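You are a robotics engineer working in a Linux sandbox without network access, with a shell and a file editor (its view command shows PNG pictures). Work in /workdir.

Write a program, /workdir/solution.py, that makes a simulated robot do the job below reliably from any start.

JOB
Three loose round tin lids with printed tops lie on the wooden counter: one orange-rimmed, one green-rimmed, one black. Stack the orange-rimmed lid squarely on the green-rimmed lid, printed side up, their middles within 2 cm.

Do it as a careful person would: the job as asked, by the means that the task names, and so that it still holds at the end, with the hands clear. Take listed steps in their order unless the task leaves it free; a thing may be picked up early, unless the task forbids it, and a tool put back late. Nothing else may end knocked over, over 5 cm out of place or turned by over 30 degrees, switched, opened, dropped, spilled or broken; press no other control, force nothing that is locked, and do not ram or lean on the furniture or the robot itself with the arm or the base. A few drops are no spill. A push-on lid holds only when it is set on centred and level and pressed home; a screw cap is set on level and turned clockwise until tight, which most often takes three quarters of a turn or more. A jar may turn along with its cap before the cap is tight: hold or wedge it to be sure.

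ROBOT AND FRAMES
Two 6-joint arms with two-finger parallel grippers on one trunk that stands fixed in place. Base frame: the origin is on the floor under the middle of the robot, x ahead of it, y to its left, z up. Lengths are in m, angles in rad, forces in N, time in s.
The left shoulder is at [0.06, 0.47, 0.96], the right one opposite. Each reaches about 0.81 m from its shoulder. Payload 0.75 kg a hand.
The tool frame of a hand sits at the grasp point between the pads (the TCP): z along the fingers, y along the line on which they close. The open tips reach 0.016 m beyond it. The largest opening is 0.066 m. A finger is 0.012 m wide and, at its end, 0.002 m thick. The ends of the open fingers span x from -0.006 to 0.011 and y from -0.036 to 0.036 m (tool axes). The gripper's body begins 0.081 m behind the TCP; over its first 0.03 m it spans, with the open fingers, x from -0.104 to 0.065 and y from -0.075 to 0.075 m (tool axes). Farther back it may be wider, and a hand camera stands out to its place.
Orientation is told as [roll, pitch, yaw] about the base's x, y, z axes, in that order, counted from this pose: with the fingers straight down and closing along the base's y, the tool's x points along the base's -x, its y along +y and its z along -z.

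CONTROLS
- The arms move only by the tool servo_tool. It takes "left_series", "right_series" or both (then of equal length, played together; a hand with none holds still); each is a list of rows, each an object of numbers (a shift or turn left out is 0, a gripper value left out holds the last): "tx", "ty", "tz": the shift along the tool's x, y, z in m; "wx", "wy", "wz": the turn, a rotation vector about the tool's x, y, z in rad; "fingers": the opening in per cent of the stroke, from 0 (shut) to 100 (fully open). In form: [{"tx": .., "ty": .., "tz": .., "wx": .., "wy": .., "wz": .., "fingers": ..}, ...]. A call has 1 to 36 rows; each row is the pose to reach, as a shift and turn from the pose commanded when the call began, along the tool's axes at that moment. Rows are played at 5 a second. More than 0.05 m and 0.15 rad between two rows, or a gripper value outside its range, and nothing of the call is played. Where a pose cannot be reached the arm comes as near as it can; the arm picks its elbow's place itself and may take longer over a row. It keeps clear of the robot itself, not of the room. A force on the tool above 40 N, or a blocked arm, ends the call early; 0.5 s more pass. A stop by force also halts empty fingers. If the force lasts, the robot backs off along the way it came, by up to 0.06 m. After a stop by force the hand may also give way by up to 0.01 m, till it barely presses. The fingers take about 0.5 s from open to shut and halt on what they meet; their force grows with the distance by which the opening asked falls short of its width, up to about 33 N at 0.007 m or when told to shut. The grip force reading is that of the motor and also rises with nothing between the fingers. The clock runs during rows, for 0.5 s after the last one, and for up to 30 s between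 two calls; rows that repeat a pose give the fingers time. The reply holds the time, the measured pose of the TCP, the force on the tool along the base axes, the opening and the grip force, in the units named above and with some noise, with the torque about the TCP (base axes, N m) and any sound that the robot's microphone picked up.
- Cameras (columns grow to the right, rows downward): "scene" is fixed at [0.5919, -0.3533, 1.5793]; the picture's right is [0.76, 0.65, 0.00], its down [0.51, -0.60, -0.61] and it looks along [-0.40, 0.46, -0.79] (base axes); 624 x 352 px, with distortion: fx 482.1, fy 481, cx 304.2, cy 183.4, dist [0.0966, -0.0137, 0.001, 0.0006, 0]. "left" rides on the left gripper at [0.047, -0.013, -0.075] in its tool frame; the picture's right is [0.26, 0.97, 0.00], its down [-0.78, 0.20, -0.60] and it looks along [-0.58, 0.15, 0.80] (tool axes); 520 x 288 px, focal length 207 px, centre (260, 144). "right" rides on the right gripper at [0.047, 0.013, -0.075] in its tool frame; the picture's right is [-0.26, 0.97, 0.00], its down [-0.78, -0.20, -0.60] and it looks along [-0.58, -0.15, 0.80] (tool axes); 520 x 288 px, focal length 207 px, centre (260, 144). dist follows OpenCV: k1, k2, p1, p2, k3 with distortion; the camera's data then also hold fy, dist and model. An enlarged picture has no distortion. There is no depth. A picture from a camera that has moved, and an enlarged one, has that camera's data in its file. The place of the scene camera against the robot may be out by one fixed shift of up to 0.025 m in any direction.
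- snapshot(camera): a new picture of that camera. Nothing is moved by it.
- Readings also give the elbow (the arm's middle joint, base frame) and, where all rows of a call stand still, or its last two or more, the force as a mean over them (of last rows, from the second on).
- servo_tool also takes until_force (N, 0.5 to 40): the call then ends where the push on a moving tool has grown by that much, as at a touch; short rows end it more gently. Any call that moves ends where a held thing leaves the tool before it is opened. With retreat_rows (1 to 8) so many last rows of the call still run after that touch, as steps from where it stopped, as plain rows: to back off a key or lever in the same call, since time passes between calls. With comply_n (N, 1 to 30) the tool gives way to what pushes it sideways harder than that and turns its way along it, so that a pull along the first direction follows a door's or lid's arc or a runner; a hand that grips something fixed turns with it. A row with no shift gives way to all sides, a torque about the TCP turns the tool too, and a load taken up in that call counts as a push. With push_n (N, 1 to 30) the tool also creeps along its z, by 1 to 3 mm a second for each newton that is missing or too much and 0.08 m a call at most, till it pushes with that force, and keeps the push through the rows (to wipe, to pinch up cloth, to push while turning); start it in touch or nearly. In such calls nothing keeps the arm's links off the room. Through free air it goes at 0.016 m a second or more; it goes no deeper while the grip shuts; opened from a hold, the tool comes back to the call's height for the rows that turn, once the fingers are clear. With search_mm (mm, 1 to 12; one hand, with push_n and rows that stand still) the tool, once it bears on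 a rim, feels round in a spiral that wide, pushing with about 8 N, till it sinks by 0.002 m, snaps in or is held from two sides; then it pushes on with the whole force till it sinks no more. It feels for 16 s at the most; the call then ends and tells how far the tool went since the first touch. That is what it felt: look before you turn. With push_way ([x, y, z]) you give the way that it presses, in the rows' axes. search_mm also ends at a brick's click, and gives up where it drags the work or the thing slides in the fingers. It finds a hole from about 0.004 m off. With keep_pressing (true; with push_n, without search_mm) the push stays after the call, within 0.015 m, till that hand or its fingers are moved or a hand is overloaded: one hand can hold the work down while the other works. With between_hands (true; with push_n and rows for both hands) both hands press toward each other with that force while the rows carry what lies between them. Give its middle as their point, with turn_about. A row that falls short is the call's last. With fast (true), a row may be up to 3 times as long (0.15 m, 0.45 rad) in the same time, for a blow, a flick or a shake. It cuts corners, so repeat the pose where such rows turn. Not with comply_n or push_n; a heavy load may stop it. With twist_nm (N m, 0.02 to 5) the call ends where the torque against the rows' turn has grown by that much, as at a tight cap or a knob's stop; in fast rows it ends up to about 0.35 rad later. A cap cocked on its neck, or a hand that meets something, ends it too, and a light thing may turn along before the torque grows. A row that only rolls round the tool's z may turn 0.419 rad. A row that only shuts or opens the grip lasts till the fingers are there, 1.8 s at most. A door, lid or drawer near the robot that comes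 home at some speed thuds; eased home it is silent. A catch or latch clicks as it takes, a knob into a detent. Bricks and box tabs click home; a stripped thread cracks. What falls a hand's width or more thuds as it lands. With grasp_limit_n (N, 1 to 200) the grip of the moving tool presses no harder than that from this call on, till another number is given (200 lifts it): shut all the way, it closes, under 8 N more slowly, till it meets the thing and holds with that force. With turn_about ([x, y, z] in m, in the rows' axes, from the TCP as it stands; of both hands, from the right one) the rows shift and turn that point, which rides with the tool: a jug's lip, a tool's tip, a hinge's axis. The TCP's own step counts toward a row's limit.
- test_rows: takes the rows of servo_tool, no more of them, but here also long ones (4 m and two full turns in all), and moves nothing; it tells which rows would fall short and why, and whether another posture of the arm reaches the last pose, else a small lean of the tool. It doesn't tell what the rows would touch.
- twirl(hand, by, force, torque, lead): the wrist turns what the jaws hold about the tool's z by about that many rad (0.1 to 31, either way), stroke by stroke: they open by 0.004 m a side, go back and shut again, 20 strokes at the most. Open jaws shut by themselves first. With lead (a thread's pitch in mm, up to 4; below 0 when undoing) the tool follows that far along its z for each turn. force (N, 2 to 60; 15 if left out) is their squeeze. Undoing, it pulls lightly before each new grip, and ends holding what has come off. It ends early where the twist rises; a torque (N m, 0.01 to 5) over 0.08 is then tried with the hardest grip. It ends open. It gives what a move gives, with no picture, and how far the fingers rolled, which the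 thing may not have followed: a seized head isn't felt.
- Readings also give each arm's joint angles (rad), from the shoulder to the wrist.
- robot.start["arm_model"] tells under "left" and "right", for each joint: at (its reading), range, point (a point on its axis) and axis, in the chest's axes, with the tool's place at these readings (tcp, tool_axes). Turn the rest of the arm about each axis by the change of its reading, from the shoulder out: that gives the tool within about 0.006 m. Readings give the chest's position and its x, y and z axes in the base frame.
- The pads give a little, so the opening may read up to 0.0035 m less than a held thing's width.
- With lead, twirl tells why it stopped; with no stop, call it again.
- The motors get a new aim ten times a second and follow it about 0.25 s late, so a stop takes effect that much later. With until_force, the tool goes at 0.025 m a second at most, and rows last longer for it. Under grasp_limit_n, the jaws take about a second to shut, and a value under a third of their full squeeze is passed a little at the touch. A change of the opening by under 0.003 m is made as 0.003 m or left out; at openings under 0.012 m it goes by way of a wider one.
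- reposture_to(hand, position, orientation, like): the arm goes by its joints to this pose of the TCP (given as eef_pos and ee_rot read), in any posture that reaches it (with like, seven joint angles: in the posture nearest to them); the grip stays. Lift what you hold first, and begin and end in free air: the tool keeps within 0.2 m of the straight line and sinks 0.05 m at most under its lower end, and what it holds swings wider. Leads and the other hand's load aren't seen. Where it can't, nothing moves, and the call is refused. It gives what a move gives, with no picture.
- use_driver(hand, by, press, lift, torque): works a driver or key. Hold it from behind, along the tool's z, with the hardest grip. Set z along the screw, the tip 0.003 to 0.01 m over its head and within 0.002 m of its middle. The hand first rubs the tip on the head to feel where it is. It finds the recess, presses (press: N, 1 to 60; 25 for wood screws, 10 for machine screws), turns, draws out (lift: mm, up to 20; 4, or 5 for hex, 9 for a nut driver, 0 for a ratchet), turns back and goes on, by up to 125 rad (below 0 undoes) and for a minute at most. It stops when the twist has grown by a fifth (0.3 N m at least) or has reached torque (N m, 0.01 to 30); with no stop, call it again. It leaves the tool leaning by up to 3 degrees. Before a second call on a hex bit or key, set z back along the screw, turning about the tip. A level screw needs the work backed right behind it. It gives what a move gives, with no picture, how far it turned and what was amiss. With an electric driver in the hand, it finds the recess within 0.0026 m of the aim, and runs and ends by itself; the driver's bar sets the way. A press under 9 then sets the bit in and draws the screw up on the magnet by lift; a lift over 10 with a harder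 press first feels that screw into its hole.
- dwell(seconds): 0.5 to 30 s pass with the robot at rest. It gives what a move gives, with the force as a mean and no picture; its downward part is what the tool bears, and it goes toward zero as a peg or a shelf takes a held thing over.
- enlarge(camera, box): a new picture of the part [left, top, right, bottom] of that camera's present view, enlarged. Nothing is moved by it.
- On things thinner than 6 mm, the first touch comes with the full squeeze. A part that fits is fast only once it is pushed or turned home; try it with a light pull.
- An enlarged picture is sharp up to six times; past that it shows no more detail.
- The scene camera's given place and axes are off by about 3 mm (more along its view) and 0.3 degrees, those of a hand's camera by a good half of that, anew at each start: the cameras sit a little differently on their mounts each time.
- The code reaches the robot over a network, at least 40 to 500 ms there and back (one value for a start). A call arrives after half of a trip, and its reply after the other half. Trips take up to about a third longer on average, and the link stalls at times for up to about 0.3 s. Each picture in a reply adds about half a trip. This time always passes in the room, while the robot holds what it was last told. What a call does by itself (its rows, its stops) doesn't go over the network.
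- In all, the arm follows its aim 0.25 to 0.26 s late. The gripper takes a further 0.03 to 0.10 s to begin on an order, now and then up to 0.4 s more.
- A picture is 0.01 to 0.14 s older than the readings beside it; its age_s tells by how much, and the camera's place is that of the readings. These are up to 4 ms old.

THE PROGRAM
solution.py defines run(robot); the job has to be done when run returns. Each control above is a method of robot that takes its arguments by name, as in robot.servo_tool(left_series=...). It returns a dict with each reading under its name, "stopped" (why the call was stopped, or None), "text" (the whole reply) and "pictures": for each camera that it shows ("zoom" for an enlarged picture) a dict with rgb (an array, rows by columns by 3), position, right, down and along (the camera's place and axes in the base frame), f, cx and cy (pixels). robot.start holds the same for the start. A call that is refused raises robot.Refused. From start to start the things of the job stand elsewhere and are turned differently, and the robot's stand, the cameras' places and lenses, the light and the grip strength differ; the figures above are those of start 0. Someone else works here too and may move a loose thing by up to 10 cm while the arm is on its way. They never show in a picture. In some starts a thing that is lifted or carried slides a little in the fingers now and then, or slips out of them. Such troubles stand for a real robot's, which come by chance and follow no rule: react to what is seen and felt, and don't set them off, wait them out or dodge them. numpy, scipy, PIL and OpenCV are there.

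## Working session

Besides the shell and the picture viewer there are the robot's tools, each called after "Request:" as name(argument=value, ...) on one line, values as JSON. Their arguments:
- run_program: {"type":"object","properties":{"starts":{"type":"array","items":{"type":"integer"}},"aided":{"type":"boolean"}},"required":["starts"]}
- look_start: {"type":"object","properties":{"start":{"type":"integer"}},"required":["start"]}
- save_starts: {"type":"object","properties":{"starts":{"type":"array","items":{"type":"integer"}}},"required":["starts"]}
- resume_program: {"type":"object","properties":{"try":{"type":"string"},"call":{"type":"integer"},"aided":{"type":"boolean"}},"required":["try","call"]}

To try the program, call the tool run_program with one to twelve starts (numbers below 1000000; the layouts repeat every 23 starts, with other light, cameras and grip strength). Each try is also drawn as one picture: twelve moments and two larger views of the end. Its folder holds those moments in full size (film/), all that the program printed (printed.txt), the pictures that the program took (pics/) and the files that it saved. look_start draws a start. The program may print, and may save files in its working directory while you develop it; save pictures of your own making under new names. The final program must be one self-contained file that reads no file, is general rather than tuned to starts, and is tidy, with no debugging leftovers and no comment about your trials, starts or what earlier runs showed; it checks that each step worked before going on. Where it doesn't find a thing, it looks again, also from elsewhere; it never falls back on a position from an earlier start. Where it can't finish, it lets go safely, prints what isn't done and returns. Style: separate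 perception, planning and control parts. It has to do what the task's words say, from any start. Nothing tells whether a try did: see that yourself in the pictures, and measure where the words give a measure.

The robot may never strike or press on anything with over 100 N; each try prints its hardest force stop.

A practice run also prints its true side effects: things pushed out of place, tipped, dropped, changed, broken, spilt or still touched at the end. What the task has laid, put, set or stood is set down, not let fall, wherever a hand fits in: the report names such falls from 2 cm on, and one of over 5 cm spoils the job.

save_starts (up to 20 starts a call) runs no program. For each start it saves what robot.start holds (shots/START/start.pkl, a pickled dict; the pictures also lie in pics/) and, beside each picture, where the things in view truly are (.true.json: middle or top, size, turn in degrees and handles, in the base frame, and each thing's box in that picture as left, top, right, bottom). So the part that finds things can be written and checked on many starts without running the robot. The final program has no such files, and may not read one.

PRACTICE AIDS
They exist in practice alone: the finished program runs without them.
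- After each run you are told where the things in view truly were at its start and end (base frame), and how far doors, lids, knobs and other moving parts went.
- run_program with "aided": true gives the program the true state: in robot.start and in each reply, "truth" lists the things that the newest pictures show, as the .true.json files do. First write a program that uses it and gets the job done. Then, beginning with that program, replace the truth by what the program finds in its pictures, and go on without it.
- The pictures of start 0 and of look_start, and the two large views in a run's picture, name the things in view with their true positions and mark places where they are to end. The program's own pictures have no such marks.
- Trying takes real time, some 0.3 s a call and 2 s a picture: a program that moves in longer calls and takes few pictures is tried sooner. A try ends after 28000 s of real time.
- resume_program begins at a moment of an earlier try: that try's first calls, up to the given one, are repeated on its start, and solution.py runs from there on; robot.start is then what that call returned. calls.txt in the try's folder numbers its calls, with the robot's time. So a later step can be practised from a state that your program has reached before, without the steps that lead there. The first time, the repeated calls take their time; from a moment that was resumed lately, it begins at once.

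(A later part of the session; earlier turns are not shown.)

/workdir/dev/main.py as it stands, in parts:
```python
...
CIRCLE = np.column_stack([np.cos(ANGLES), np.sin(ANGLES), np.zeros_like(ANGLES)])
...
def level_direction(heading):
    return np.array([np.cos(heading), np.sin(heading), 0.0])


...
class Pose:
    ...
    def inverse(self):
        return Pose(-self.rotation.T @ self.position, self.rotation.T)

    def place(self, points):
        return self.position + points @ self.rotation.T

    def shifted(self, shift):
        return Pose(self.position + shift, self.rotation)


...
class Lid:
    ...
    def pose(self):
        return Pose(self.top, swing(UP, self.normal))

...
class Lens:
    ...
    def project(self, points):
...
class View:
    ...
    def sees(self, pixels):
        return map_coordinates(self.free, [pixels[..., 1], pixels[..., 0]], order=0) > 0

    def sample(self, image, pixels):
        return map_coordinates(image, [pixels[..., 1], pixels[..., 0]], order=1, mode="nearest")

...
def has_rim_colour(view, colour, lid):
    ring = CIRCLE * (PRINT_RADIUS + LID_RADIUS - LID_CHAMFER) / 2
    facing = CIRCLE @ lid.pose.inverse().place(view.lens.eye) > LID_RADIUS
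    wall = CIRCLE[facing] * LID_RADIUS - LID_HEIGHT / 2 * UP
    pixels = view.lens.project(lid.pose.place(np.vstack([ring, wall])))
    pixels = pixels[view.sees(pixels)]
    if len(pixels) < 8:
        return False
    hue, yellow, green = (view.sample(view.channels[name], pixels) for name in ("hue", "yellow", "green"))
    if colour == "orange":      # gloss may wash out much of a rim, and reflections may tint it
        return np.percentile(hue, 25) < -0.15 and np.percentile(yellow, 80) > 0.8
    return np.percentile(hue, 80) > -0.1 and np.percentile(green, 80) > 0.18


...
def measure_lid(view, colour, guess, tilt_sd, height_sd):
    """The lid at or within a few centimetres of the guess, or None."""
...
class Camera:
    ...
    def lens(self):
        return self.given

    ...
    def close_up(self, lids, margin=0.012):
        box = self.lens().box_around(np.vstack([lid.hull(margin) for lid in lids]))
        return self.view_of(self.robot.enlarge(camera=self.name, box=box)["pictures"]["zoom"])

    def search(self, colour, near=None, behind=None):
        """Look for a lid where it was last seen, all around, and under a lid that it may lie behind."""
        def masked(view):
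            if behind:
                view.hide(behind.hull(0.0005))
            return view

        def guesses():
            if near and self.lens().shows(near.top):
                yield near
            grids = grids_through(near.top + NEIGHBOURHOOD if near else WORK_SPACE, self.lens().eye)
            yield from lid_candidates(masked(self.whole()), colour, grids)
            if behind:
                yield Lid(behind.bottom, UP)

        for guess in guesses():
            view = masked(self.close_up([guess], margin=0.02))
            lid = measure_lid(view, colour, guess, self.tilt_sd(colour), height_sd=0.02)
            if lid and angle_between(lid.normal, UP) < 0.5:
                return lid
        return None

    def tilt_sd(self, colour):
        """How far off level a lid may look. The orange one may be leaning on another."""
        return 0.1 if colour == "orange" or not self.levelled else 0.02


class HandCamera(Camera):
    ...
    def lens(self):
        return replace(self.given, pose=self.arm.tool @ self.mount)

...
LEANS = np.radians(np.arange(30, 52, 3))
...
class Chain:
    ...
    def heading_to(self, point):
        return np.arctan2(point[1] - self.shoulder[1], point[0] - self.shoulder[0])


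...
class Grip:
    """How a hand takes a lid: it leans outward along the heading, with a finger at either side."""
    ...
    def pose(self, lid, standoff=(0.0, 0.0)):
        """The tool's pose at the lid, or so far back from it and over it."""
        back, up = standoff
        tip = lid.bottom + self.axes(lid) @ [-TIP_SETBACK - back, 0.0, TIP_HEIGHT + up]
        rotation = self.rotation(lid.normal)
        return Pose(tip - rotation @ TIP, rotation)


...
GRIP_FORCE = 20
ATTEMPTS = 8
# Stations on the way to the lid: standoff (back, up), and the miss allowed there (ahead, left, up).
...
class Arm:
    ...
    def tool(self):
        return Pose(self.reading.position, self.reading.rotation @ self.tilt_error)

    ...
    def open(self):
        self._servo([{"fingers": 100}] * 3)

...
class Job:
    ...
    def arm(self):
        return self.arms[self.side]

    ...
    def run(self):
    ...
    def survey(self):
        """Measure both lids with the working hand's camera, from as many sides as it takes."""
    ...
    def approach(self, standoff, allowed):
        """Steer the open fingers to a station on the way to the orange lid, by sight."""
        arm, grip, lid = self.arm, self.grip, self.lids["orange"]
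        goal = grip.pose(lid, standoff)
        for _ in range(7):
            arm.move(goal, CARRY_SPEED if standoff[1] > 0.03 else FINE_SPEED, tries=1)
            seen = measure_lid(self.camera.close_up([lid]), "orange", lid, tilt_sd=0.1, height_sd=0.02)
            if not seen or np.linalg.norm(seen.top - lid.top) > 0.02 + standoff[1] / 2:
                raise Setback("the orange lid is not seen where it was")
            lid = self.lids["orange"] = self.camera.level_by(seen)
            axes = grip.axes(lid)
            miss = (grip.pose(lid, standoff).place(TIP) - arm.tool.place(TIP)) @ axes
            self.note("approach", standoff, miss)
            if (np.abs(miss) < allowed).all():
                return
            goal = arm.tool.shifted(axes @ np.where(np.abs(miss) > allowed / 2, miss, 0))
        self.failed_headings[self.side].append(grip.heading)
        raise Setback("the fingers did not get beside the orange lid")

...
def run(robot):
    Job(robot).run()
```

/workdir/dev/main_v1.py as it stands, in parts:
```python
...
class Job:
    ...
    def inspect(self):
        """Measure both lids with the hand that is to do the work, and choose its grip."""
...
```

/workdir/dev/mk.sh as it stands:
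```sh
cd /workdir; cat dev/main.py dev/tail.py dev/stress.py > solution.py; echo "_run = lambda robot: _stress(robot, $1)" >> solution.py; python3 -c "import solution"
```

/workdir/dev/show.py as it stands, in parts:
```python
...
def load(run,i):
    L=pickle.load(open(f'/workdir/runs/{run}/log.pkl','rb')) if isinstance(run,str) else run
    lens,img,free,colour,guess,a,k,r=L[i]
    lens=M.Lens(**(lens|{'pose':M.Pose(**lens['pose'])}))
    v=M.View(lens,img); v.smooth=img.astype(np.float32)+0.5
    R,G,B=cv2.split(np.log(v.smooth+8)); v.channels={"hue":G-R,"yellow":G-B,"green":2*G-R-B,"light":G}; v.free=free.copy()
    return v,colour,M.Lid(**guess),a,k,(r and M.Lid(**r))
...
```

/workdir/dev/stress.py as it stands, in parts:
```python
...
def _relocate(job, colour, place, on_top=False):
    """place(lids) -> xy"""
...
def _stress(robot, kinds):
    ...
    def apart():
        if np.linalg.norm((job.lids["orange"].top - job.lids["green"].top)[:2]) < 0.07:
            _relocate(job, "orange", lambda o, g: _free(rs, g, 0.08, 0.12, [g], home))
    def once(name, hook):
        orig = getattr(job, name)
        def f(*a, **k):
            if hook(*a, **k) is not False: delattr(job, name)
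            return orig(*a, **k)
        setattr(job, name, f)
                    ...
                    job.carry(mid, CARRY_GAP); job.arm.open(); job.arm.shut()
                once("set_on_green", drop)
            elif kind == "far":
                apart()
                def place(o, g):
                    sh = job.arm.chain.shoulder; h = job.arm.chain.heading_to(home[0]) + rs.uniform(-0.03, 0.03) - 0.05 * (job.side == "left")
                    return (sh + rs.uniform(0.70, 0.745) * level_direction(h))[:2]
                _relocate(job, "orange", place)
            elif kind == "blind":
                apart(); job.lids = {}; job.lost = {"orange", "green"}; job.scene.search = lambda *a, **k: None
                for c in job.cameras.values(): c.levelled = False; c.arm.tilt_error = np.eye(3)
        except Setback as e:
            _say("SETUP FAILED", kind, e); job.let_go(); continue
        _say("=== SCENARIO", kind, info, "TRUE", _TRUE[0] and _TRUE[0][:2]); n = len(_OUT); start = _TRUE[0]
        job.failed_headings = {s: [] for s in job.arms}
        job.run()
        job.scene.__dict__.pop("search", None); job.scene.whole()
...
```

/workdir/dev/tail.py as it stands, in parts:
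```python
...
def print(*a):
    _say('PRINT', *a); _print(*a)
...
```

```bash
cd /workdir && python3 - <<'EOF'
p='dev/main.py'; s=open(p).read()
def rep(a,b):
    global s
    assert s.count(a)==1,(a,s.count(a))
    s=s.replace(a,b)
rep('''        goal = grip.pose(lid, standoff)
        for _ in range(7):
''','''        goal, held_up = grip.pose(lid, standoff), 0.0
        for _ in range(7):
''')
rep('''                return
            goal = arm.tool.shifted(axes @ np.where''','''                return
            held_up = held_up - miss[2] if miss[2] < -allowed[2] else 0.0
            if held_up > 0.02:      # more than friction explains: a finger rests on something
                break
            goal = arm.tool.shifted(axes @ np.where''')
open(p,'w').write(s)
p='dev/stress.py'; s=open(p).read()
rep('''            elif kind == "blind":''','''            elif kind == "block":
                sgn = 1 if job.side == "right" else -1
                _relocate(job, "orange", lambda o, g: (g + 0.062 * level_direction(job.arm.chain.heading_to(g) + sgn * np.pi / 2))[:2])
                def straight(*a, **k): job.grip = Grip(job.arm.chain.heading_to(job.lids["green"].top), max(job.grip.lean, LEANS[0]))
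                once("pick_up", straight)
            elif kind == "stale_stack":
                job.run(); job.lids["green"] = replace(job.lids["green"], top=job.lids["green"].top + [0.05, -0.08, 0])
            elif kind == "on_black":
                apart(); job.survey()
                _relocate(job, "orange", lambda o, g: home[2][:2], on_top=True)
            elif kind == "blind":''')
open(p,'w').write(s)
EOF
bash dev/mk.sh '["block","stale_stack","on_black","drop"]'
```

```text
(no output)
```

Request:
run_program(starts=[216,219,222,223], aided=true)

```text
start 216: the program ran to its end; ended at 1316 s after 1247 calls; force stops 0; side effects: tin53/cap on the floor; picture: runs/014_start216/film.png
truly, at the start (base frame, m): tin lid middle [0.374, 0.291, 0.904], turned 45.0 degrees; tin lid middle [0.381, 0.185, 0.904], turned 45.0 degrees; squishy toy middle [0.488, 0.502, 0.926]; tin lid middle [0.515, 0.262, 0.904], turned 45.0 degrees; card reader middle [0.622, 0.396, 0.917], turned 45.0 degrees; card reader power switch middle [0.658, 0.361, 0.95], turned to 70.0 degrees (shut 0.0, open 70.0); quarter coin middle [0.578, 0.568, 0.905], turned -1.0 degrees
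truly, at the end (base frame, m): tin lid middle [0.38, 0.186, 0.904], turned 45.0 degrees; squishy toy middle [0.488, 0.502, 0.926]; tin lid middle [0.515, 0.262, 0.904], turned 45.0 degrees; card reader middle [0.622, 0.396, 0.917], turned 45.0 degrees; quarter coin middle [0.578, 0.568, 0.905], turned -1.0 degrees; card reader power switch middle [0.658, 0.361, 0.95], turned to 70.0 degrees (shut 0.0, open 70.0); quarter coin middle [0.606, 0.596, 0.905], turned 74.0 degrees; coin dish middle [0.608, 0.594, 0.907], turned 45.0 degrees
truly, parts that move: card reader power switch turns from 0 (shut) to 70 (open) degrees: 70 at the start, 70 to 70 on the way, 70 at the end; rolls drawer slides from 0 (shut) to 475 (open) mm: 0 at the start, 0 to 0 on the way, 0 at the end

start 219: the program ran to its end; ended at 354 s after 264 calls; force stops 0; side effects: none; picture: runs/014_start219/film.png
truly, at the start (base frame, m): tin lid middle [0.47, -0.061, 0.904], turned 0.0 degrees; tin lid middle [0.4, -0.141, 0.904], turned 0.0 degrees; tin lid middle [0.55, -0.181, 0.904], turned 0.0 degrees; heart sticker pack middle [0.49, -0.415, 0.909], turned 90.0 degrees; customer tray middle [0.49, -0.43, 0.91], turned 0.0 degrees; fish sticker pack middle [0.49, -0.515, 0.909], turned 90.0 degrees; card reader power switch middle [0.72, -0.26, 0.95], turned to 70.0 degrees (shut 0.0, open 70.0); card reader middle [0.72, -0.21, 0.917], turned 0.0 degrees; squishy toy middle [0.7, -0.041, 0.926]; rolls drawer middle [0.594, -0.393, 0.735], slid to 0.0 (shut 0.0, open 0.475)
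truly, at the end (base frame, m): tin lid middle [0.405, -0.148, 0.913], turned 23.0 degrees; tin lid middle [0.406, -0.149, 0.904], turned -1.0 degrees; tin lid middle [0.548, -0.18, 0.904], turned 0.0 degrees; heart sticker pack middle [0.489, -0.416, 0.909], turned 90.0 degrees; customer tray middle [0.49, -0.431, 0.91], turned 0.0 degrees; fish sticker pack middle [0.49, -0.516, 0.909], turned 90.0 degrees; card reader middle [0.72, -0.21, 0.917], turned 0.0 degrees; squishy toy middle [0.7, -0.041, 0.926]
truly, parts that move: card reader power switch turns from 0 (shut) to 70 (open) degrees: 70 at the start, 70 to 70 on the way, 70 at the end; rolls drawer slides from 0 (shut) to 475 (open) mm: 0 at the start, 0 to 0 on the way, 0 at the end

start 222: the program ran to its end; ended at 411 s after 260 calls; force stops 0; side effects: none; picture: runs/014_start222/film.png
truly, at the start (base frame, m): tin lid middle [0.52, -0.073, 0.904], turned 0.0 degrees; tin lid middle [0.45, -0.153, 0.904], turned 0.0 degrees; heart sticker pack middle [0.54, -0.415, 0.909], turned 90.0 degrees; customer tray middle [0.54, -0.43, 0.91], turned 0.0 degrees; tin lid middle [0.6, -0.193, 0.904], turned 0.0 degrees; fish sticker pack middle [0.54, -0.515, 0.909], turned 90.0 degrees
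truly, at the end (base frame, m): tin lid middle [0.451, -0.15, 0.913], turned -27.0 degrees; tin lid middle [0.452, -0.154, 0.904], turned 3.0 degrees; tin lid middle [0.599, -0.193, 0.904], turned 0.0 degrees; heart sticker pack middle [0.54, -0.415, 0.909], turned 90.0 degrees; customer tray middle [0.54, -0.43, 0.91], turned 0.0 degrees; fish sticker pack middle [0.54, -0.515, 0.909], turned 90.0 degrees; card reader power switch middle [0.77, -0.26, 0.95], turned to 70.0 degrees (shut 0.0, open 70.0); card reader middle [0.77, -0.21, 0.917], turned 0.0 degrees; squishy toy middle [0.75, -0.041, 0.926]
truly, parts that move: card reader power switch turns from 0 (shut) to 70 (open) degrees: 70 at the start, 70 to 70 on the way, 70 at the end; rolls drawer slides from 0 (shut) to 475 (open) mm: 0 at the start, 0 to 0 on the way, 0 at the end

start 223: the program ran to its end; ended at 377 s after 273 calls; force stops 0; side effects: none; picture: runs/014_start223/film.png
truly, at the start (base frame, m): tin lid middle [0.47, -0.057, 0.904], turned 0.0 degrees; tin lid middle [0.4, -0.137, 0.904], turned 0.0 degrees; heart sticker pack middle [0.49, -0.365, 0.909], turned 90.0 degrees; customer tray middle [0.49, -0.38, 0.91], turned 0.0 degrees; tin lid middle [0.55, -0.177, 0.904], turned 0.0 degrees; fish sticker pack middle [0.49, -0.465, 0.909], turned 90.0 degrees; card reader power switch middle [0.72, -0.21, 0.95], turned to 70.0 degrees (shut 0.0, open 70.0); card reader middle [0.72, -0.16, 0.917], turned 0.0 degrees; squishy toy middle [0.7, 0.009, 0.926]; rolls drawer middle [0.594, -0.343, 0.735], slid to 0.0 (shut 0.0, open 0.475)
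truly, at the end (base frame, m): tin lid middle [0.407, -0.142, 0.913], turned 21.0 degrees; tin lid middle [0.405, -0.143, 0.904], turned -1.0 degrees; tin lid middle [0.551, -0.177, 0.904], turned 0.0 degrees; heart sticker pack middle [0.49, -0.365, 0.909], turned 90.0 degrees; customer tray middle [0.49, -0.38, 0.91], turned 0.0 degrees; fish sticker pack middle [0.49, -0.465, 0.909], turned 90.0 degrees; card reader middle [0.72, -0.16, 0.917], turned 0.0 degrees; squishy toy middle [0.7, 0.009, 0.926]; gift card middle [0.73, -0.4, 0.9], turned 8.0 degrees
truly, parts that move: card reader power switch turns from 0 (shut) to 70 (open) degrees: 70 at the start, 70 to 70 on the way, 70 at the end; rolls drawer slides from 0 (shut) to 475 (open) mm: 0 at the start, 0 to 0 on the way, 0 at the end
```

```bash
cd /workdir && for s in 216 219 222 223; do echo "-- $s"; grep -hE "=== RESULT|SETUP|STOPPED" runs/014_start$s/trace.txt | tr -s ' ' | cut -c1-300; done; echo; grep -nE "TRUE|=== |PRINT|STOPPED|PLAN|NOTE down" runs/014_start216/trace.txt | cut -c1-190 | head -40
```

```text
-- 216
=== RESULT block from [ -235. -1152. -877.] tilt 90 to [-135. -76. 0.] green moved [135. 76.] | ['lost sight of the orange lid.', 'lost sight of the orange lid.', 'lost sight of the orange lid.', 'found no orange lid.', 'lost sight of the orange lid.', 'lost sight of the orange lid.', 'lost sight of
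=== RESULT stale_stack from [-135. -76. 0.] tilt 0 to [-135. -76. 0.] green moved [0. 0.] | ['found no orange lid.', 'found no orange lid.', 'found no orange lid.', 'found no orange lid.', 'found no orange lid.', 'found no orange lid.', 'found no orange lid.', 'found no orange lid.', 'found no orang
SETUP FAILED on_black lost sight of the orange lid
SETUP FAILED drop found no orange lid
-- 219
=== RESULT block from [-47. 50. 0.] tilt 0 to [0. 0. 9.] green moved [0. 0.] | ['Done: the orange lid lies squarely']
=== RESULT stale_stack from [0. 0. 9.] tilt 0 to [0. 0. 9.] green moved [0. 0.] | ['Done: the orange lid lies squarely']
=== RESULT on_black from [146. -35. 9.] tilt 0 to [0. 0. 9.] green moved [1. 0.] | ['Done: the orange lid lies squarely']
=== RESULT drop share 0.27 from [ 6. -85. 0.] tilt 0 to [-1. 1. 9.] green moved [ 0. -1.] | ['the orange lid is not in the finge', 'Done: the orange lid lies squarely']
-- 222
=== RESULT block from [-42. 54. 0.] tilt 0 to [1. 0. 9.] green moved [0. 0.] | ['Done: the orange lid lies squarely']
=== RESULT stale_stack from [1. 0. 9.] tilt 0 to [1. 0. 9.] green moved [0. 0.] | ['Done: the orange lid lies squarely']
=== RESULT on_black from [147. -29. 9.] tilt 0 to [-1. -1. 9.] green moved [1. 0.] | ['Done: the orange lid lies squarely']
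=== RESULT drop share 0.76 from [94. 43. 0.] tilt 0 to [-1. 4. 9.] green moved [-1. 1.] | ['the orange lid is not in the finge', 'Done: the orange lid lies squarely']
-- 223
=== RESULT block from [-47. 49. 0.] tilt 0 to [1. 0. 9.] green moved [1. 0.] | ['Done: the orange lid lies squarely']
=== RESULT stale_stack from [1. 0. 9.] tilt 0 to [1. 0. 9.] green moved [0. 0.] | ['Done: the orange lid lies squarely']
=== RESULT on_black from [146. -31. 9.] tilt 0 to [1. 0. 9.] green moved [0. 1.] | ['Done: the orange lid lies squarely']
=== RESULT drop share 0.84 from [86. 59. 0.] tilt 0 to [2. 1. 9.] green moved [ 0. -1.] | ['the orange lid is not in the finge', 'Done: the orange lid lies squarely']

1:   TRUE t 0.0 [([0.374, 0.291, 0.904], 45.0, 0), ([0.381, 0.185, 0.904], 45.0, 0), ([0.515, 0.262, 0.904], 45.0, 0)]
6:  PLAN L 0 30 stretch 0.504 over 0.000 cost 0.71 clutter 0
7:  PLAN R 0 51 stretch 1.104 over 0.114 cost 2.41 clutter 0
18:   setup  PLAN L 0 30 stretch 0.477 over 0.000 cost 0.70 clutter 0
19:   setup  PLAN R 0 51 stretch 1.095 over 0.105 cost 2.34 clutter 0
22:   setup  PLAN L 0 30 stretch 0.481 over 0.000 cost 0.70 clutter 0
36:   setup   TRUE t 27.0 [([0.368, 0.294, 0.905], 30.0, 0), ([0.381, 0.185, 0.904], 45.0, 0), ([0.515, 0.262, 0.904], 45.0, 0)]
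38:   setup   TRUE t 28.6 [([0.368, 0.295, 0.931], 31.0, 0), ([0.381, 0.185, 0.904], 45.0, 0), ([0.515, 0.262, 0.904], 45.0, 0)]
41:   setup   TRUE t 34.0 [([0.34, 0.139, 0.934], 11.0, 1), ([0.381, 0.185, 0.904], 45.0, 0), ([0.515, 0.262, 0.904], 45.0, 0)]
43:   setup   TRUE t 36.4 [([0.339, 0.137, 0.915], 11.0, 0), ([0.381, 0.185, 0.904], 45.0, 0), ([0.515, 0.262, 0.904], 45.0, 0)]
45:   setup   TRUE t 37.6 [([0.339, 0.139, 0.911], 11.0, 1), ([0.381, 0.185, 0.904], 45.0, 0), ([0.515, 0.262, 0.904], 45.0, 0)]
47:   setup   TRUE t 39.3 [([0.34, 0.136, 0.904], 11.0, 0), ([0.381, 0.185, 0.904], 45.0, 0), ([0.515, 0.262, 0.904], 45.0, 0)]
49:   setup  NOTE down [ 1.1 -1.5  0.1]
50:   setup   TRUE t 40.7 [([0.163, -0.453, 0.039], -98.0, 90), ([0.381, 0.185, 0.905], 45.0, 0), ([0.515, 0.262, 0.904], 45.0, 0)]
53:   setup   TRUE t 43.4 [([0.145, -0.966, 0.027], -87.0, 90), ([0.38, 0.186, 0.904], 45.0, 0), ([0.515, 0.262, 0.904], 45.0, 0)]
56:=== SCENARIO block  TRUE [([0.145, -0.966, 0.027], -87.0, 90), ([0.38, 0.186, 0.904], 45.0, 0)]
78:PRINT Setback: lost sight of the orange lid.
80:   TRUE t None [([0.38, 0.186, 0.904], 45.0, 0), ([0.515, 0.262, 0.904], 45.0, 0)]
92:   TRUE t None [([0.145, -0.966, 0.027], -87.0, 90), ([0.38, 0.186, 0.904], 45.0, 0), ([0.515, 0.262, 0.904], 45.0, 0)]
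97:   TRUE t None [([0.38, 0.186, 0.904], 45.0, 0), ([0.515, 0.262, 0.904], 45.0, 0)]
100:  PLAN L 0 30 stretch 0.685 over 0.000 cost 0.73 clutter 0
101:  PLAN R 0 51 stretch 1.159 over 0.169 cost 2.87 clutter 0
123:PRINT Setback: lost sight of the orange lid.
136:   TRUE t None [([0.145, -0.966, 0.027], -87.0, 90), ([0.38, 0.186, 0.904], 45.0, 0), ([0.515, 0.262, 0.904], 45.0, 0)]
142:  PLAN L 0 30 stretch 0.687 over 0.000 cost 0.73 clutter 0
143:  PLAN R 0 51 stretch 1.162 over 0.172 cost 2.89 clutter 0
146:   TRUE t None [([0.38, 0.186, 0.904], 45.0, 0), ([0.515, 0.262, 0.904], 45.0, 0)]
166:PRINT Setback: lost sight of the orange lid.
179:   TRUE t None [([0.145, -0.966, 0.027], -87.0, 90), ([0.38, 0.186, 0.904], 45.0, 0), ([0.515, 0.262, 0.904], 45.0, 0)]
185:   TRUE t None [([0.38, 0.186, 0.904], 45.0, 0), ([0.515, 0.262, 0.904], 45.0, 0)]
203:PRINT Setback: found no orange lid.
216:   TRUE t None [([0.145, -0.966, 0.027], -87.0, 90), ([0.38, 0.186, 0.904], 45.0, 0), ([0.515, 0.262, 0.904], 45.0, 0)]
222:   TRUE t None [([0.38, 0.186, 0.904], 45.0, 0), ([0.515, 0.262, 0.904], 45.0, 0)]
224:  PLAN L 0 30 stretch 0.686 over 0.000 cost 0.73 clutter 0
225:  PLAN R 0 51 stretch 1.161 over 0.171 cost 2.89 clutter 0
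247:PRINT Setback: lost sight of the orange lid.
260:   TRUE t None [([0.145, -0.966, 0.027], -87.0, 90), ([0.38, 0.186, 0.904], 45.0, 0), ([0.515, 0.262, 0.904], 45.0, 0)]
266:  PLAN L 0 30 stretch 0.687 over 0.000 cost 0.73 clutter 0
267:  PLAN R 0 51 stretch 1.161 over 0.171 cost 2.89 clutter 0
270:   TRUE t None [([0.38, 0.186, 0.904], 45.0, 0), ([0.515, 0.262, 0.904], 45.0, 0)]
```

View /workdir/runs/014_start216/film.png

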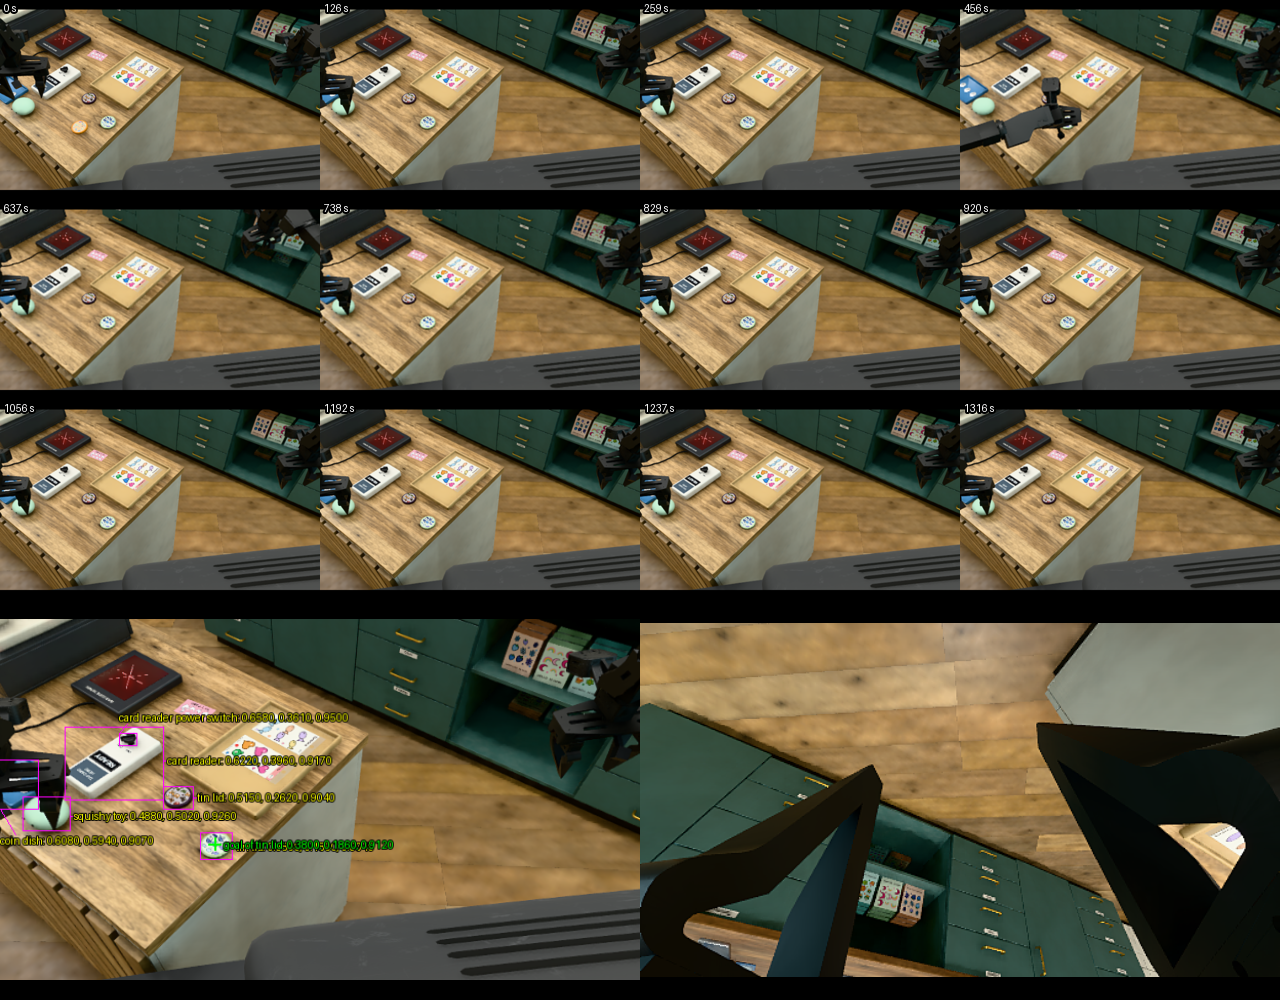

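```bash
cd /workdir && sed -n 56,125p runs/014_start216/trace.txt | grep -vE "None|TRUE" | cut -c1-170; echo; grep -E "measure .* orange top" runs/014_start216/trace.txt | grep -v setup | cut -c1-130 | head -30; grep -c "Not done" runs/014_start216/trace.txt
```

```text
   glide l by [20.5 55.6  7.2] miss [-1.5  0.3  1.4] deg [-0.4  0.1 -0. ] F [9.1, -10.6, 2.4]
   measure 16 green top [378.6 185.8 912.9] d [-1.5 -0.1  0.3] tilt [0.3 0.5] sup 0.94
   glide l by [-31.1 -38.4  -1.4] miss [ 0.8  1.9 -1.6] deg [ 0.2 -0.3  0.1] F [-6.6, 8.6, -3.2]
   glide l by [ 10.1 -15.9   1.8] miss [-0.9 -1.4  0.1] deg [ 0.2  0.  -0.1] F [-3.2, 11.6, -5.7]
   glide l by [43.5 35.  -0.3] miss [-0.4 -0.3 -0. ] deg [ 0.3 -0.   0. ] F [-11.7, 3.9, -5.7]
PRINT Setback: lost sight of the orange lid.
   glide l by [-58.3 177.1 115.8] miss [ 0.2 -0.   1.5] deg [-0.6 -0.2 -0.2] F [-8.2, 0.2, -10.7]
   glide r by [-115.4   69.7  103.7] miss [ 2.1 -0.7 -2.6] deg [-0.4  0.6  0. ] F [0.9, -1.9, -9.7]
   glide l by [  76.8 -226.5  -21.5] miss [ 0.7 -1.6 -1.7] deg [0.3 0.3 0.2] F [-11.0, 11.6, -9.1]
   glide l by [108.  189.9   1.7] miss [-0.9 -1.  -1.7] deg [-0.2  0.  -0.3] F [-15.4, 2.5, -10.2]
   measure 42 orange top [514.6 245.9 913.6] d [-34.3  28.3  31.1] tilt [-0.4  5. ] sup 0.58
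  PLAN L 0 30 stretch 0.685 over 0.000 cost 0.73 clutter 0
  PLAN R 0 51 stretch 1.159 over 0.169 cost 2.87 clutter 0
   glide l by [-147.8 -118.2  -93.9] miss [1.3 0.2 2.2] deg [ 0.  -0.5  0.1] F [10.2, -6.6, 4.2]
   measure 47 green top [383.4 190.9 913.3] d [4.1 4.1 0.6] tilt [-0.8 -0.7] sup 0.95
   glide l by [119.1  56.2 -10.8] miss [-1.1  0.7  0.6] deg [-0.   0.3 -0.2] F [-8.3, 3.0, -1.5]
   glide l by [-137.6 -108.2    8.3] miss [-1.5  0.5 -2.1] deg [ 0.3 -0.1 -0.3] F [-3.1, 11.5, -6.5]
   glide l by [180.1 147.6  -6.8] miss [ 1.4 -1.6 -0.7] deg [-0.4  0.1  0.3] F [-15.7, -1.5, -4.8]
PRINT Setback: lost sight of the orange lid.

   measure 0 orange top [379.1 290.5 927. ] d [ 35.1  12.5 -45.6] tilt [0.5 0.2] sup 0.97
   measure 2 orange top [365.5 283.4 909.4] d [-13.6  -7.1 -17.6] tilt [0.6 4.5] sup 0.99
   measure 42 orange top [514.6 245.9 913.6] d [-34.3  28.3  31.1] tilt [-0.4  5. ] sup 0.58
   measure 72 orange top [514.9 245.7 913.7] d [  1.7 -18.4   9.5] tilt [-0.1  5.2] sup 0.54
   measure 127 orange top [514.8 245.6 913.5] d [  8.2  -9.3 -20.4] tilt [-0.2  5.3] sup 0.54
   measure 157 orange top [515.  245.7 913.5] d [  0.9 -19.4  10. ] tilt [-0.1  5.1] sup 0.52
   measure 187 orange top [514.8 245.4 913.9] d [  0.1 -18.9   9.9] tilt [-0.4  5.3] sup 0.54
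   measure 217 orange top [514.7 245.8 913.4] d [  1.3 -19.5   9.8] tilt [-0.4  5.3] sup 0.54
   measure 247 orange top [515.  245.6 913.5] d [  1.9 -19.5  10.1] tilt [-0.4  5.1] sup 0.54
   measure 277 orange top [515.  245.7 913.6] d [  1.6 -18.9   9.8] tilt [-0.3  5.2] sup 0.56
   measure 331 orange top [514.9 245.5 913.8] d [  1.  -19.6  10.2] tilt [-0.   5.6] sup 0.56
   measure 341 orange top [407.4 212.4 927.6] d [-107.5  -53.6   23.9] tilt [-2.  -3.5] sup 0.59
5
```

```bash
cd /workdir && python3 dev/show.py 014_start216 42 341 0 2 && cat > dev/ocol.py <<'EOF'
import sys; sys.path.insert(0,'/workdir/dev')
import pickle, glob, numpy as np
from show import load
import main as M
rows=[]
for r in sorted(glob.glob('/workdir/runs/00[5-8]_*')+glob.glob('/workdir/runs/01[0-4]_*')):
    try: L=pickle.load(open(r+'/log.pkl','rb'))
    except Exception: continue
    for i,e in enumerate(L):
        if len(e)!=8 or e[3]!='orange' or not e[7]: continue
        try: v,c,g,a,k,lid=load(L,i)
        except Exception as ex: break
        ring = M.CIRCLE * (M.PRINT_RADIUS + M.LID_RADIUS - M.LID_CHAMFER) / 2
        facing = M.CIRCLE @ lid.pose.inverse().place(v.lens.eye) > M.LID_RADIUS
        wall = M.CIRCLE[facing] * M.LID_RADIUS - M.LID_HEIGHT / 2 * M.UP
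        px = v.lens.project(lid.pose.place(np.vstack([ring, wall]))); px = px[v.sees(px)]
        h,y=(v.sample(v.channels[n],px) for n in ('hue','yellow'))
        rp = v.lens.project(lid.pose.place(ring)); rp = rp[v.sees(rp)]
        pp = v.lens.project(lid.pose.place(np.vstack([M.CIRCLE*q for q in (0.008,0.015,0.021)]))); pp = pp[v.sees(pp)]
        op = v.lens.project(lid.pose.place(M.CIRCLE*0.042 - M.LID_HEIGHT*M.UP)); op = op[v.sees(op)]
        R=v.smooth[...,0]
        lr, lp, lo = (np.percentile(v.sample(R,q),p) if len(q) else np.nan for q,p in ((rp,30),(pp,50),(op,50)))
        bad = '014_start216' in r and i>20
        rows.append((bad, lid.support, np.percentile(h,25), np.percentile(y,80), np.median(y), lr, lr/lp, lr/lo, r[14:], i))
pickle.dump(rows, open('/tmp/ocol.pkl','wb'))
names='support hue25 yel80 yel50 ringR ring/print ring/out'.split()
G=np.array([x[1:8] for x in rows if not x[0] and x[2]<-0.15]); B=np.array([x[1:8] for x in rows if x[0]])
print(len(G),len(B))
for k,n in enumerate(names): print(n.ljust(11),'true', np.round(np.nanpercentile(G[:,k],[0,0.2,1,5,50,100]),2), 'false', np.round(B[:,k],2))
EOF
python3 dev/ocol.py
```

```text
1925 10
support     true [0.53 0.63 0.72 0.8  0.95 1.  ] false [0.58 0.54 0.54 0.52 0.54 0.54 0.54 0.56 0.56 0.59]
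hue25       true [-0.58 -0.58 -0.51 -0.49 -0.43 -0.33] false [-0.42 -0.42 -0.42 -0.41 -0.42 -0.42 -0.42 -0.43 -0.42 -0.38]
yel80       true [0.86 1.25 1.61 1.8  2.07 2.71] false [0.82 0.85 0.81 0.81 0.85 0.87 0.83 0.81 0.84 1.42]
yel50       true [0.21 0.29 0.43 0.68 1.36 2.57] false [-0.22 -0.22 -0.22 -0.22 -0.21 -0.23 -0.22 -0.23 -0.22  0.66]
ringR       true [ 52.34  96.8  140.13 154.42 201.45 254.5 ] false [53.06 45.91 48.05 48.52 50.9  44.91 48.56 47.9  48.04 65.54]
ring/print  true [0.26 0.46 0.77 0.83 0.96 1.04] false [0.3  0.29 0.3  0.3  0.3  0.29 0.29 0.3  0.3  0.46]
ring/out    true [0.34 0.55 0.96 1.06 1.41 2.01] false [0.35 0.33 0.33 0.33 0.33 0.31 0.33 0.33 0.33 0.63]
```

View /tmp/a.png

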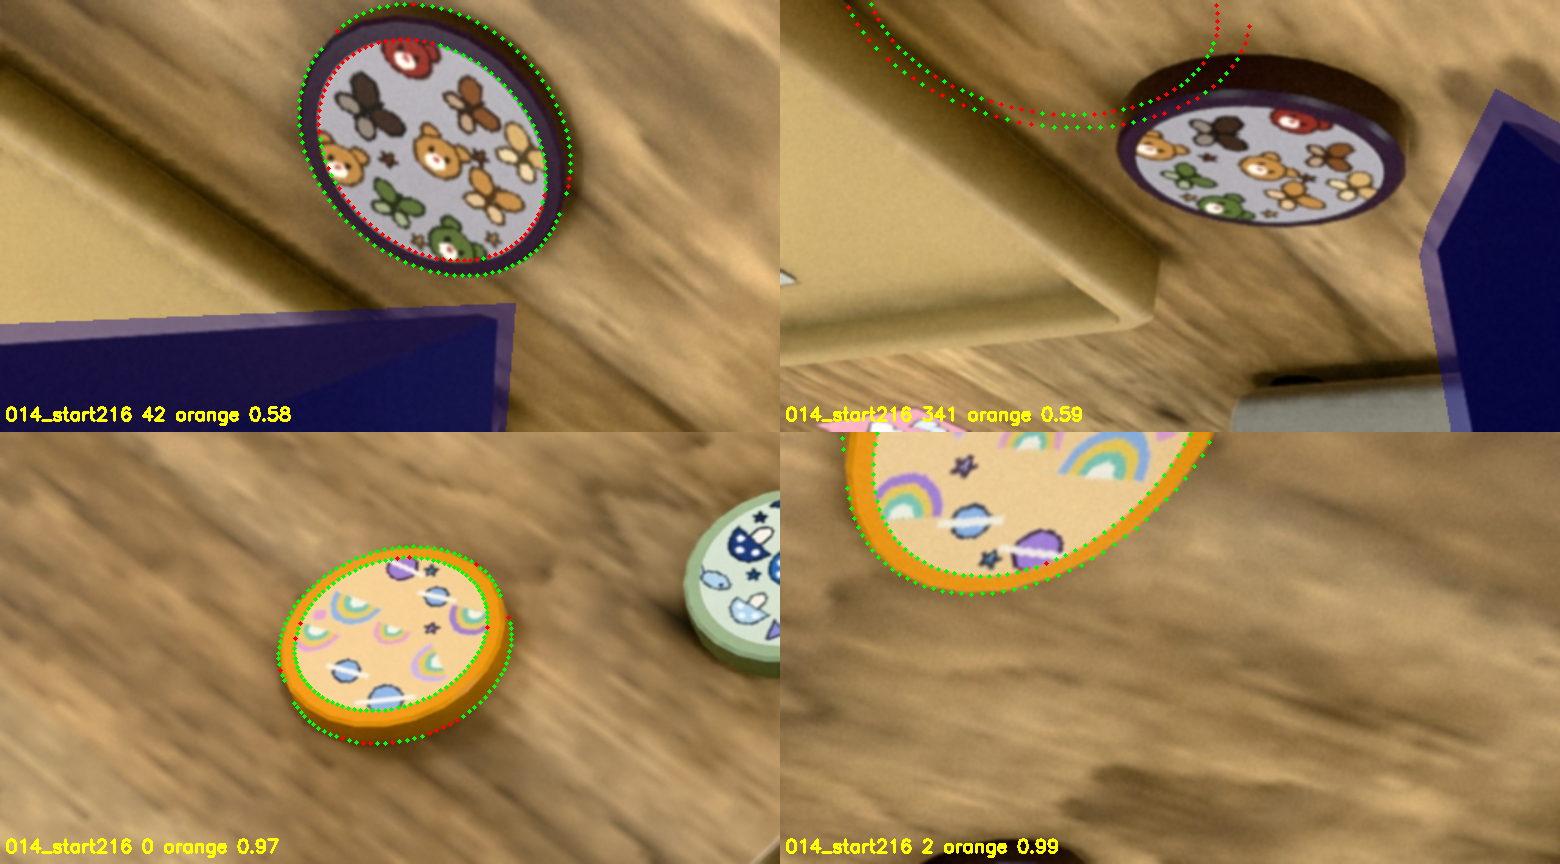

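```bash
cd /workdir && python3 - <<'EOF'
import pickle
R=[x for x in pickle.load(open('/tmp/ocol.pkl','rb')) if not x[0] and x[2]<-0.15]
for key,name in ((6,'ring/print'),(3,'yel80'),(1,'support')):
    print(name)
    for x in sorted(R,key=lambda x:x[key])[:10]: print('  ',['%.2f'%v for v in x[1:8]],x[8:])
S=sorted(R,key=lambda x:x[6])[:8]
open('/tmp/args','w').write(' '.join(f'{x[8]} {x[9]}' for x in S))
EOF
python3 dev/show.py $(cat /tmp/args); python3 -c "
import cv2; im=cv2.imread('/tmp/a.png'); cv2.imwrite('/tmp/a.png', cv2.resize(im,None,fx=0.7,fy=0.7,interpolation=cv2.INTER_AREA))"
```

```text
ring/print
   ['0.90', '-0.47', '2.01', '0.97', '52.34', '0.26', '0.34'] ('010_start120', 205)
   ['0.80', '-0.51', '2.18', '1.10', '98.76', '0.43', '0.53'] ('010_start121', 101)
   ['0.82', '-0.49', '2.10', '1.11', '104.41', '0.44', '0.56'] ('010_start121', 103)
   ['0.76', '-0.48', '2.24', '1.07', '112.08', '0.45', '0.59'] ('010_start121', 92)
   ['0.67', '-0.48', '2.05', '1.01', '85.88', '0.47', '0.52'] ('010_start112', 129)
   ['0.80', '-0.41', '1.88', '0.60', '98.92', '0.52', '0.72'] ('010_start120', 207)
   ['0.71', '-0.40', '2.03', '0.83', '114.82', '0.52', '0.70'] ('010_start120', 158)
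   ['0.83', '-0.46', '1.97', '1.58', '122.84', '0.56', '0.76'] ('012_start213', 19)
   ['0.74', '-0.43', '2.15', '0.86', '155.09', '0.61', '0.79'] ('010_start116', 147)
   ['0.81', '-0.47', '2.34', '1.12', '169.14', '0.67', '0.88'] ('010_start121', 94)
yel80
   ['0.82', '-0.41', '0.86', '0.68', '222.50', '0.97', '1.24'] ('014_start222', 84)
   ['0.67', '-0.33', '0.92', '0.69', '77.35', '0.89', '0.50'] ('012_start213', 63)
   ['0.95', '-0.41', '1.22', '1.15', '239.47', '0.99', '1.52'] ('010_start121', 179)
   ['0.87', '-0.36', '1.24', '0.73', '253.35', '1.00', '1.34'] ('010_start121', 14)
   ['0.70', '-0.37', '1.25', '0.52', '253.50', '1.00', '1.35'] ('010_start116', 110)
   ['0.99', '-0.36', '1.27', '0.84', '254.05', '1.00', '1.22'] ('010_start121', 127)
   ['0.85', '-0.37', '1.30', '0.62', '238.41', '0.99', '1.32'] ('010_start121', 12)
   ['0.95', '-0.42', '1.31', '0.90', '241.09', '0.98', '1.53'] ('010_start116', 37)
   ['0.98', '-0.44', '1.31', '1.23', '235.42', '0.97', '1.36'] ('014_start223', 89)
   ['0.95', '-0.44', '1.32', '1.04', '222.60', '0.99', '1.57'] ('014_start222', 87)
support
   ['0.53', '-0.44', '2.21', '1.20', '250.12', '0.99', '1.15'] ('010_start116', 143)
   ['0.60', '-0.40', '1.72', '0.49', '224.54', '0.96', '1.34'] ('010_start116', 108)
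   ['0.61', '-0.41', '2.07', '0.59', '251.63', '1.00', '1.50'] ('012_start212', 164)
   ['0.63', '-0.41', '2.19', '0.21', '253.33', '1.00', '1.25'] ('010_start116', 68)
   ['0.63', '-0.42', '1.57', '1.36', '167.65', '0.68', '1.14'] ('010_start121', 147)
   ['0.65', '-0.46', '1.96', '0.51', '232.33', '0.96', '1.31'] ('011_start211', 2)
   ['0.65', '-0.38', '1.87', '0.80', '73.01', '0.71', '0.83'] ('010_start121', 138)
   ['0.65', '-0.36', '2.05', '0.30', '224.16', '1.02', '1.44'] ('008_start107', 7)
   ['0.66', '-0.43', '2.15', '0.95', '146.96', '0.78', '1.08'] ('012_start120', 152)
   ['0.66', '-0.46', '2.08', '1.73', '226.87', '0.95', '1.65'] ('012_start213', 14)
```

View /tmp/a.png

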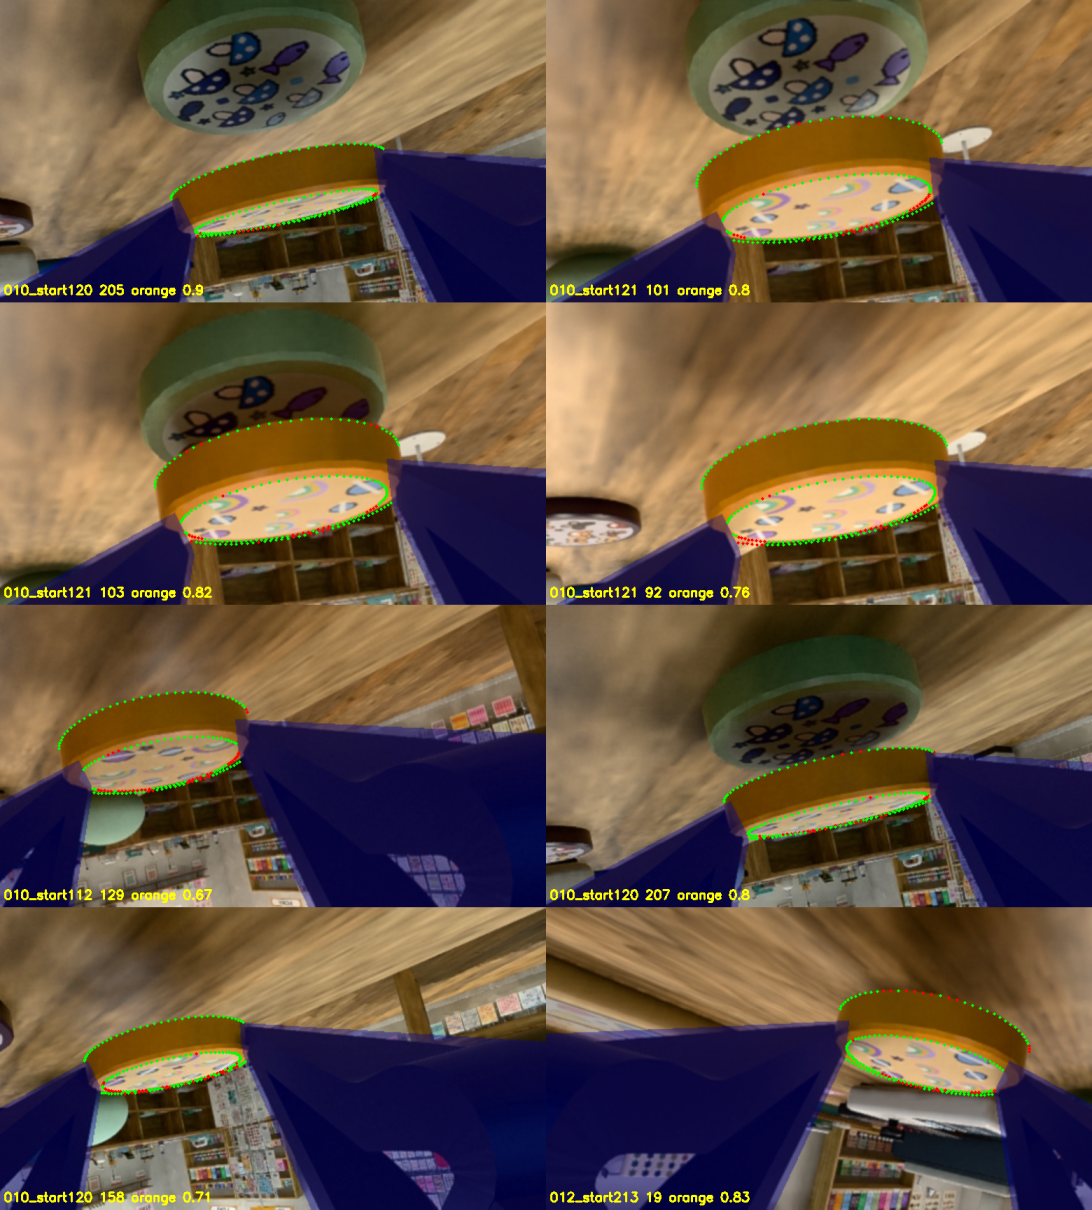

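```bash
cd /workdir && python3 dev/show.py 014_start222 84 012_start213 63 010_start116 143 010_start116 68; python3 -c "
import cv2; im=cv2.imread('/tmp/a.png'); cv2.imwrite('/tmp/a.png', cv2.resize(im,None,fx=0.7,fy=0.7,interpolation=cv2.INTER_AREA))"; grep -E "measure (6[0-9]) " runs/012_start213/trace.txt | cut -c1-130;  grep -E -B2 -A3 "measure 84 " runs/014_start222/trace.txt | cut -c1-130
```

```text
   setup   measure 60 green None
   setup   measure 61 green None
   setup   measure 62 green None
   setup   measure 63 orange top [521.  -51.1 889.1] d [  5.3 -20.  -14.7] tilt [-7.2  2.6] sup 0.67
   setup   measure 64 green None
   setup   measure 65 green None
   setup   measure 66 green None
   setup   measure 67 green None
   setup   measure 68 orange top [490.2 -23.9 913.5] d [-30.8  27.2  24.4] tilt [0.5 0.6] sup 0.93
   setup   measure 69 green top [505.3 -37.6 935.4] d [-73.2  49.1  38.3] tilt [-0.2  0.1] sup 0.89
   glide r by [-46.8 -37.6  75. ] miss [-0.2  0.7  2.3] deg [ 0.2 -0.5  0.4] F [9.6, 8.6, 0.6]
   glide r by [ -8.2  -8.  -24.6] miss [0.6 0.6 0.4] deg [ 0.3  0.  -0.3] F [11.6, 11.0, 3.1]
   measure 84 orange top [ 468.5 -139.2  919. ] d [-78.7 -26.    9.5] tilt [9.  4.9] sup 0.82
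   measure 85 green top [ 450.1 -152.6  908.8] d [-0.6 -0.   0.2] tilt [-0.3 -0.2] sup 0.97
  NOTE survey [16.9 12.7  1.3]
  PLAN L 0 51 stretch 0.957 over 0.000 cost 1.21 clutter 0
```

View /tmp/a.png

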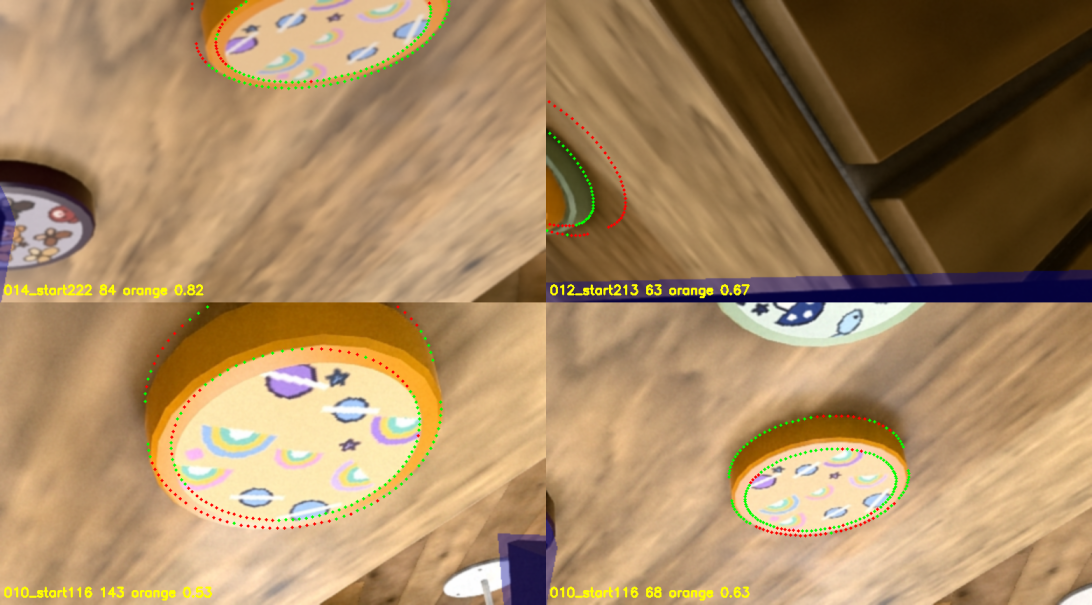

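```bash
cd /workdir && python3 - <<'EOF'
p='dev/main.py'; s=open(p).read()
def rep(a,b):
    global s
    assert s.count(a)==1,(a,s.count(a))
    s=s.replace(a,b)
rep("return np.percentile(hue, 25) < -0.15 and np.percentile(yellow, 80) > 0.8",
    "return np.percentile(hue, 25) < -0.15 and np.percentile(yellow, 80) > 1.0 and np.median(yellow) > 0")
rep('''        for guess in guesses():
            view = masked(self.close_up([guess], margin=0.02))
            lid = measure_lid(view, colour, guess, self.tilt_sd(colour), height_sd=0.02)
            if lid and angle_between''','''        def inspect(guess):
            view = masked(self.close_up([guess], margin=0.02))
            return measure_lid(view, colour, guess, self.tilt_sd(colour), height_sd=0.02)

        for guess in guesses():
            lid = inspect(guess)
            if lid and np.linalg.norm(lid.top - guess.top) > 0.02:      # the close-up may have cut it off
                lid = inspect(replace(lid, normal=guess.normal))
            if lid and angle_between''')
open(p,'w').write(s)
p='dev/stress.py'; s=open(p).read()
rep('''            elif kind == "stale_stack":''','''            elif kind == "press":
                apart()
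                def deep(*a, **k):
                    globals()["TIP_HEIGHT"] = -0.008
                    once("let_go", lambda: globals().__setitem__("TIP_HEIGHT", 0.002))
                once("pick_up", deep)
            elif kind == "stale_stack":''')
open(p,'w').write(s)
EOF
bash dev/mk.sh '["block"] if abs(robot.start["truth"][0]["centre"][1]-0.291)<0.01 else ["press","blind","half","move_o","drop","move_g","stale_stack"]'; sed -i 's/^ATTEMPTS = 8/ATTEMPTS = 4/' solution.py
```

```text
(no output)
```

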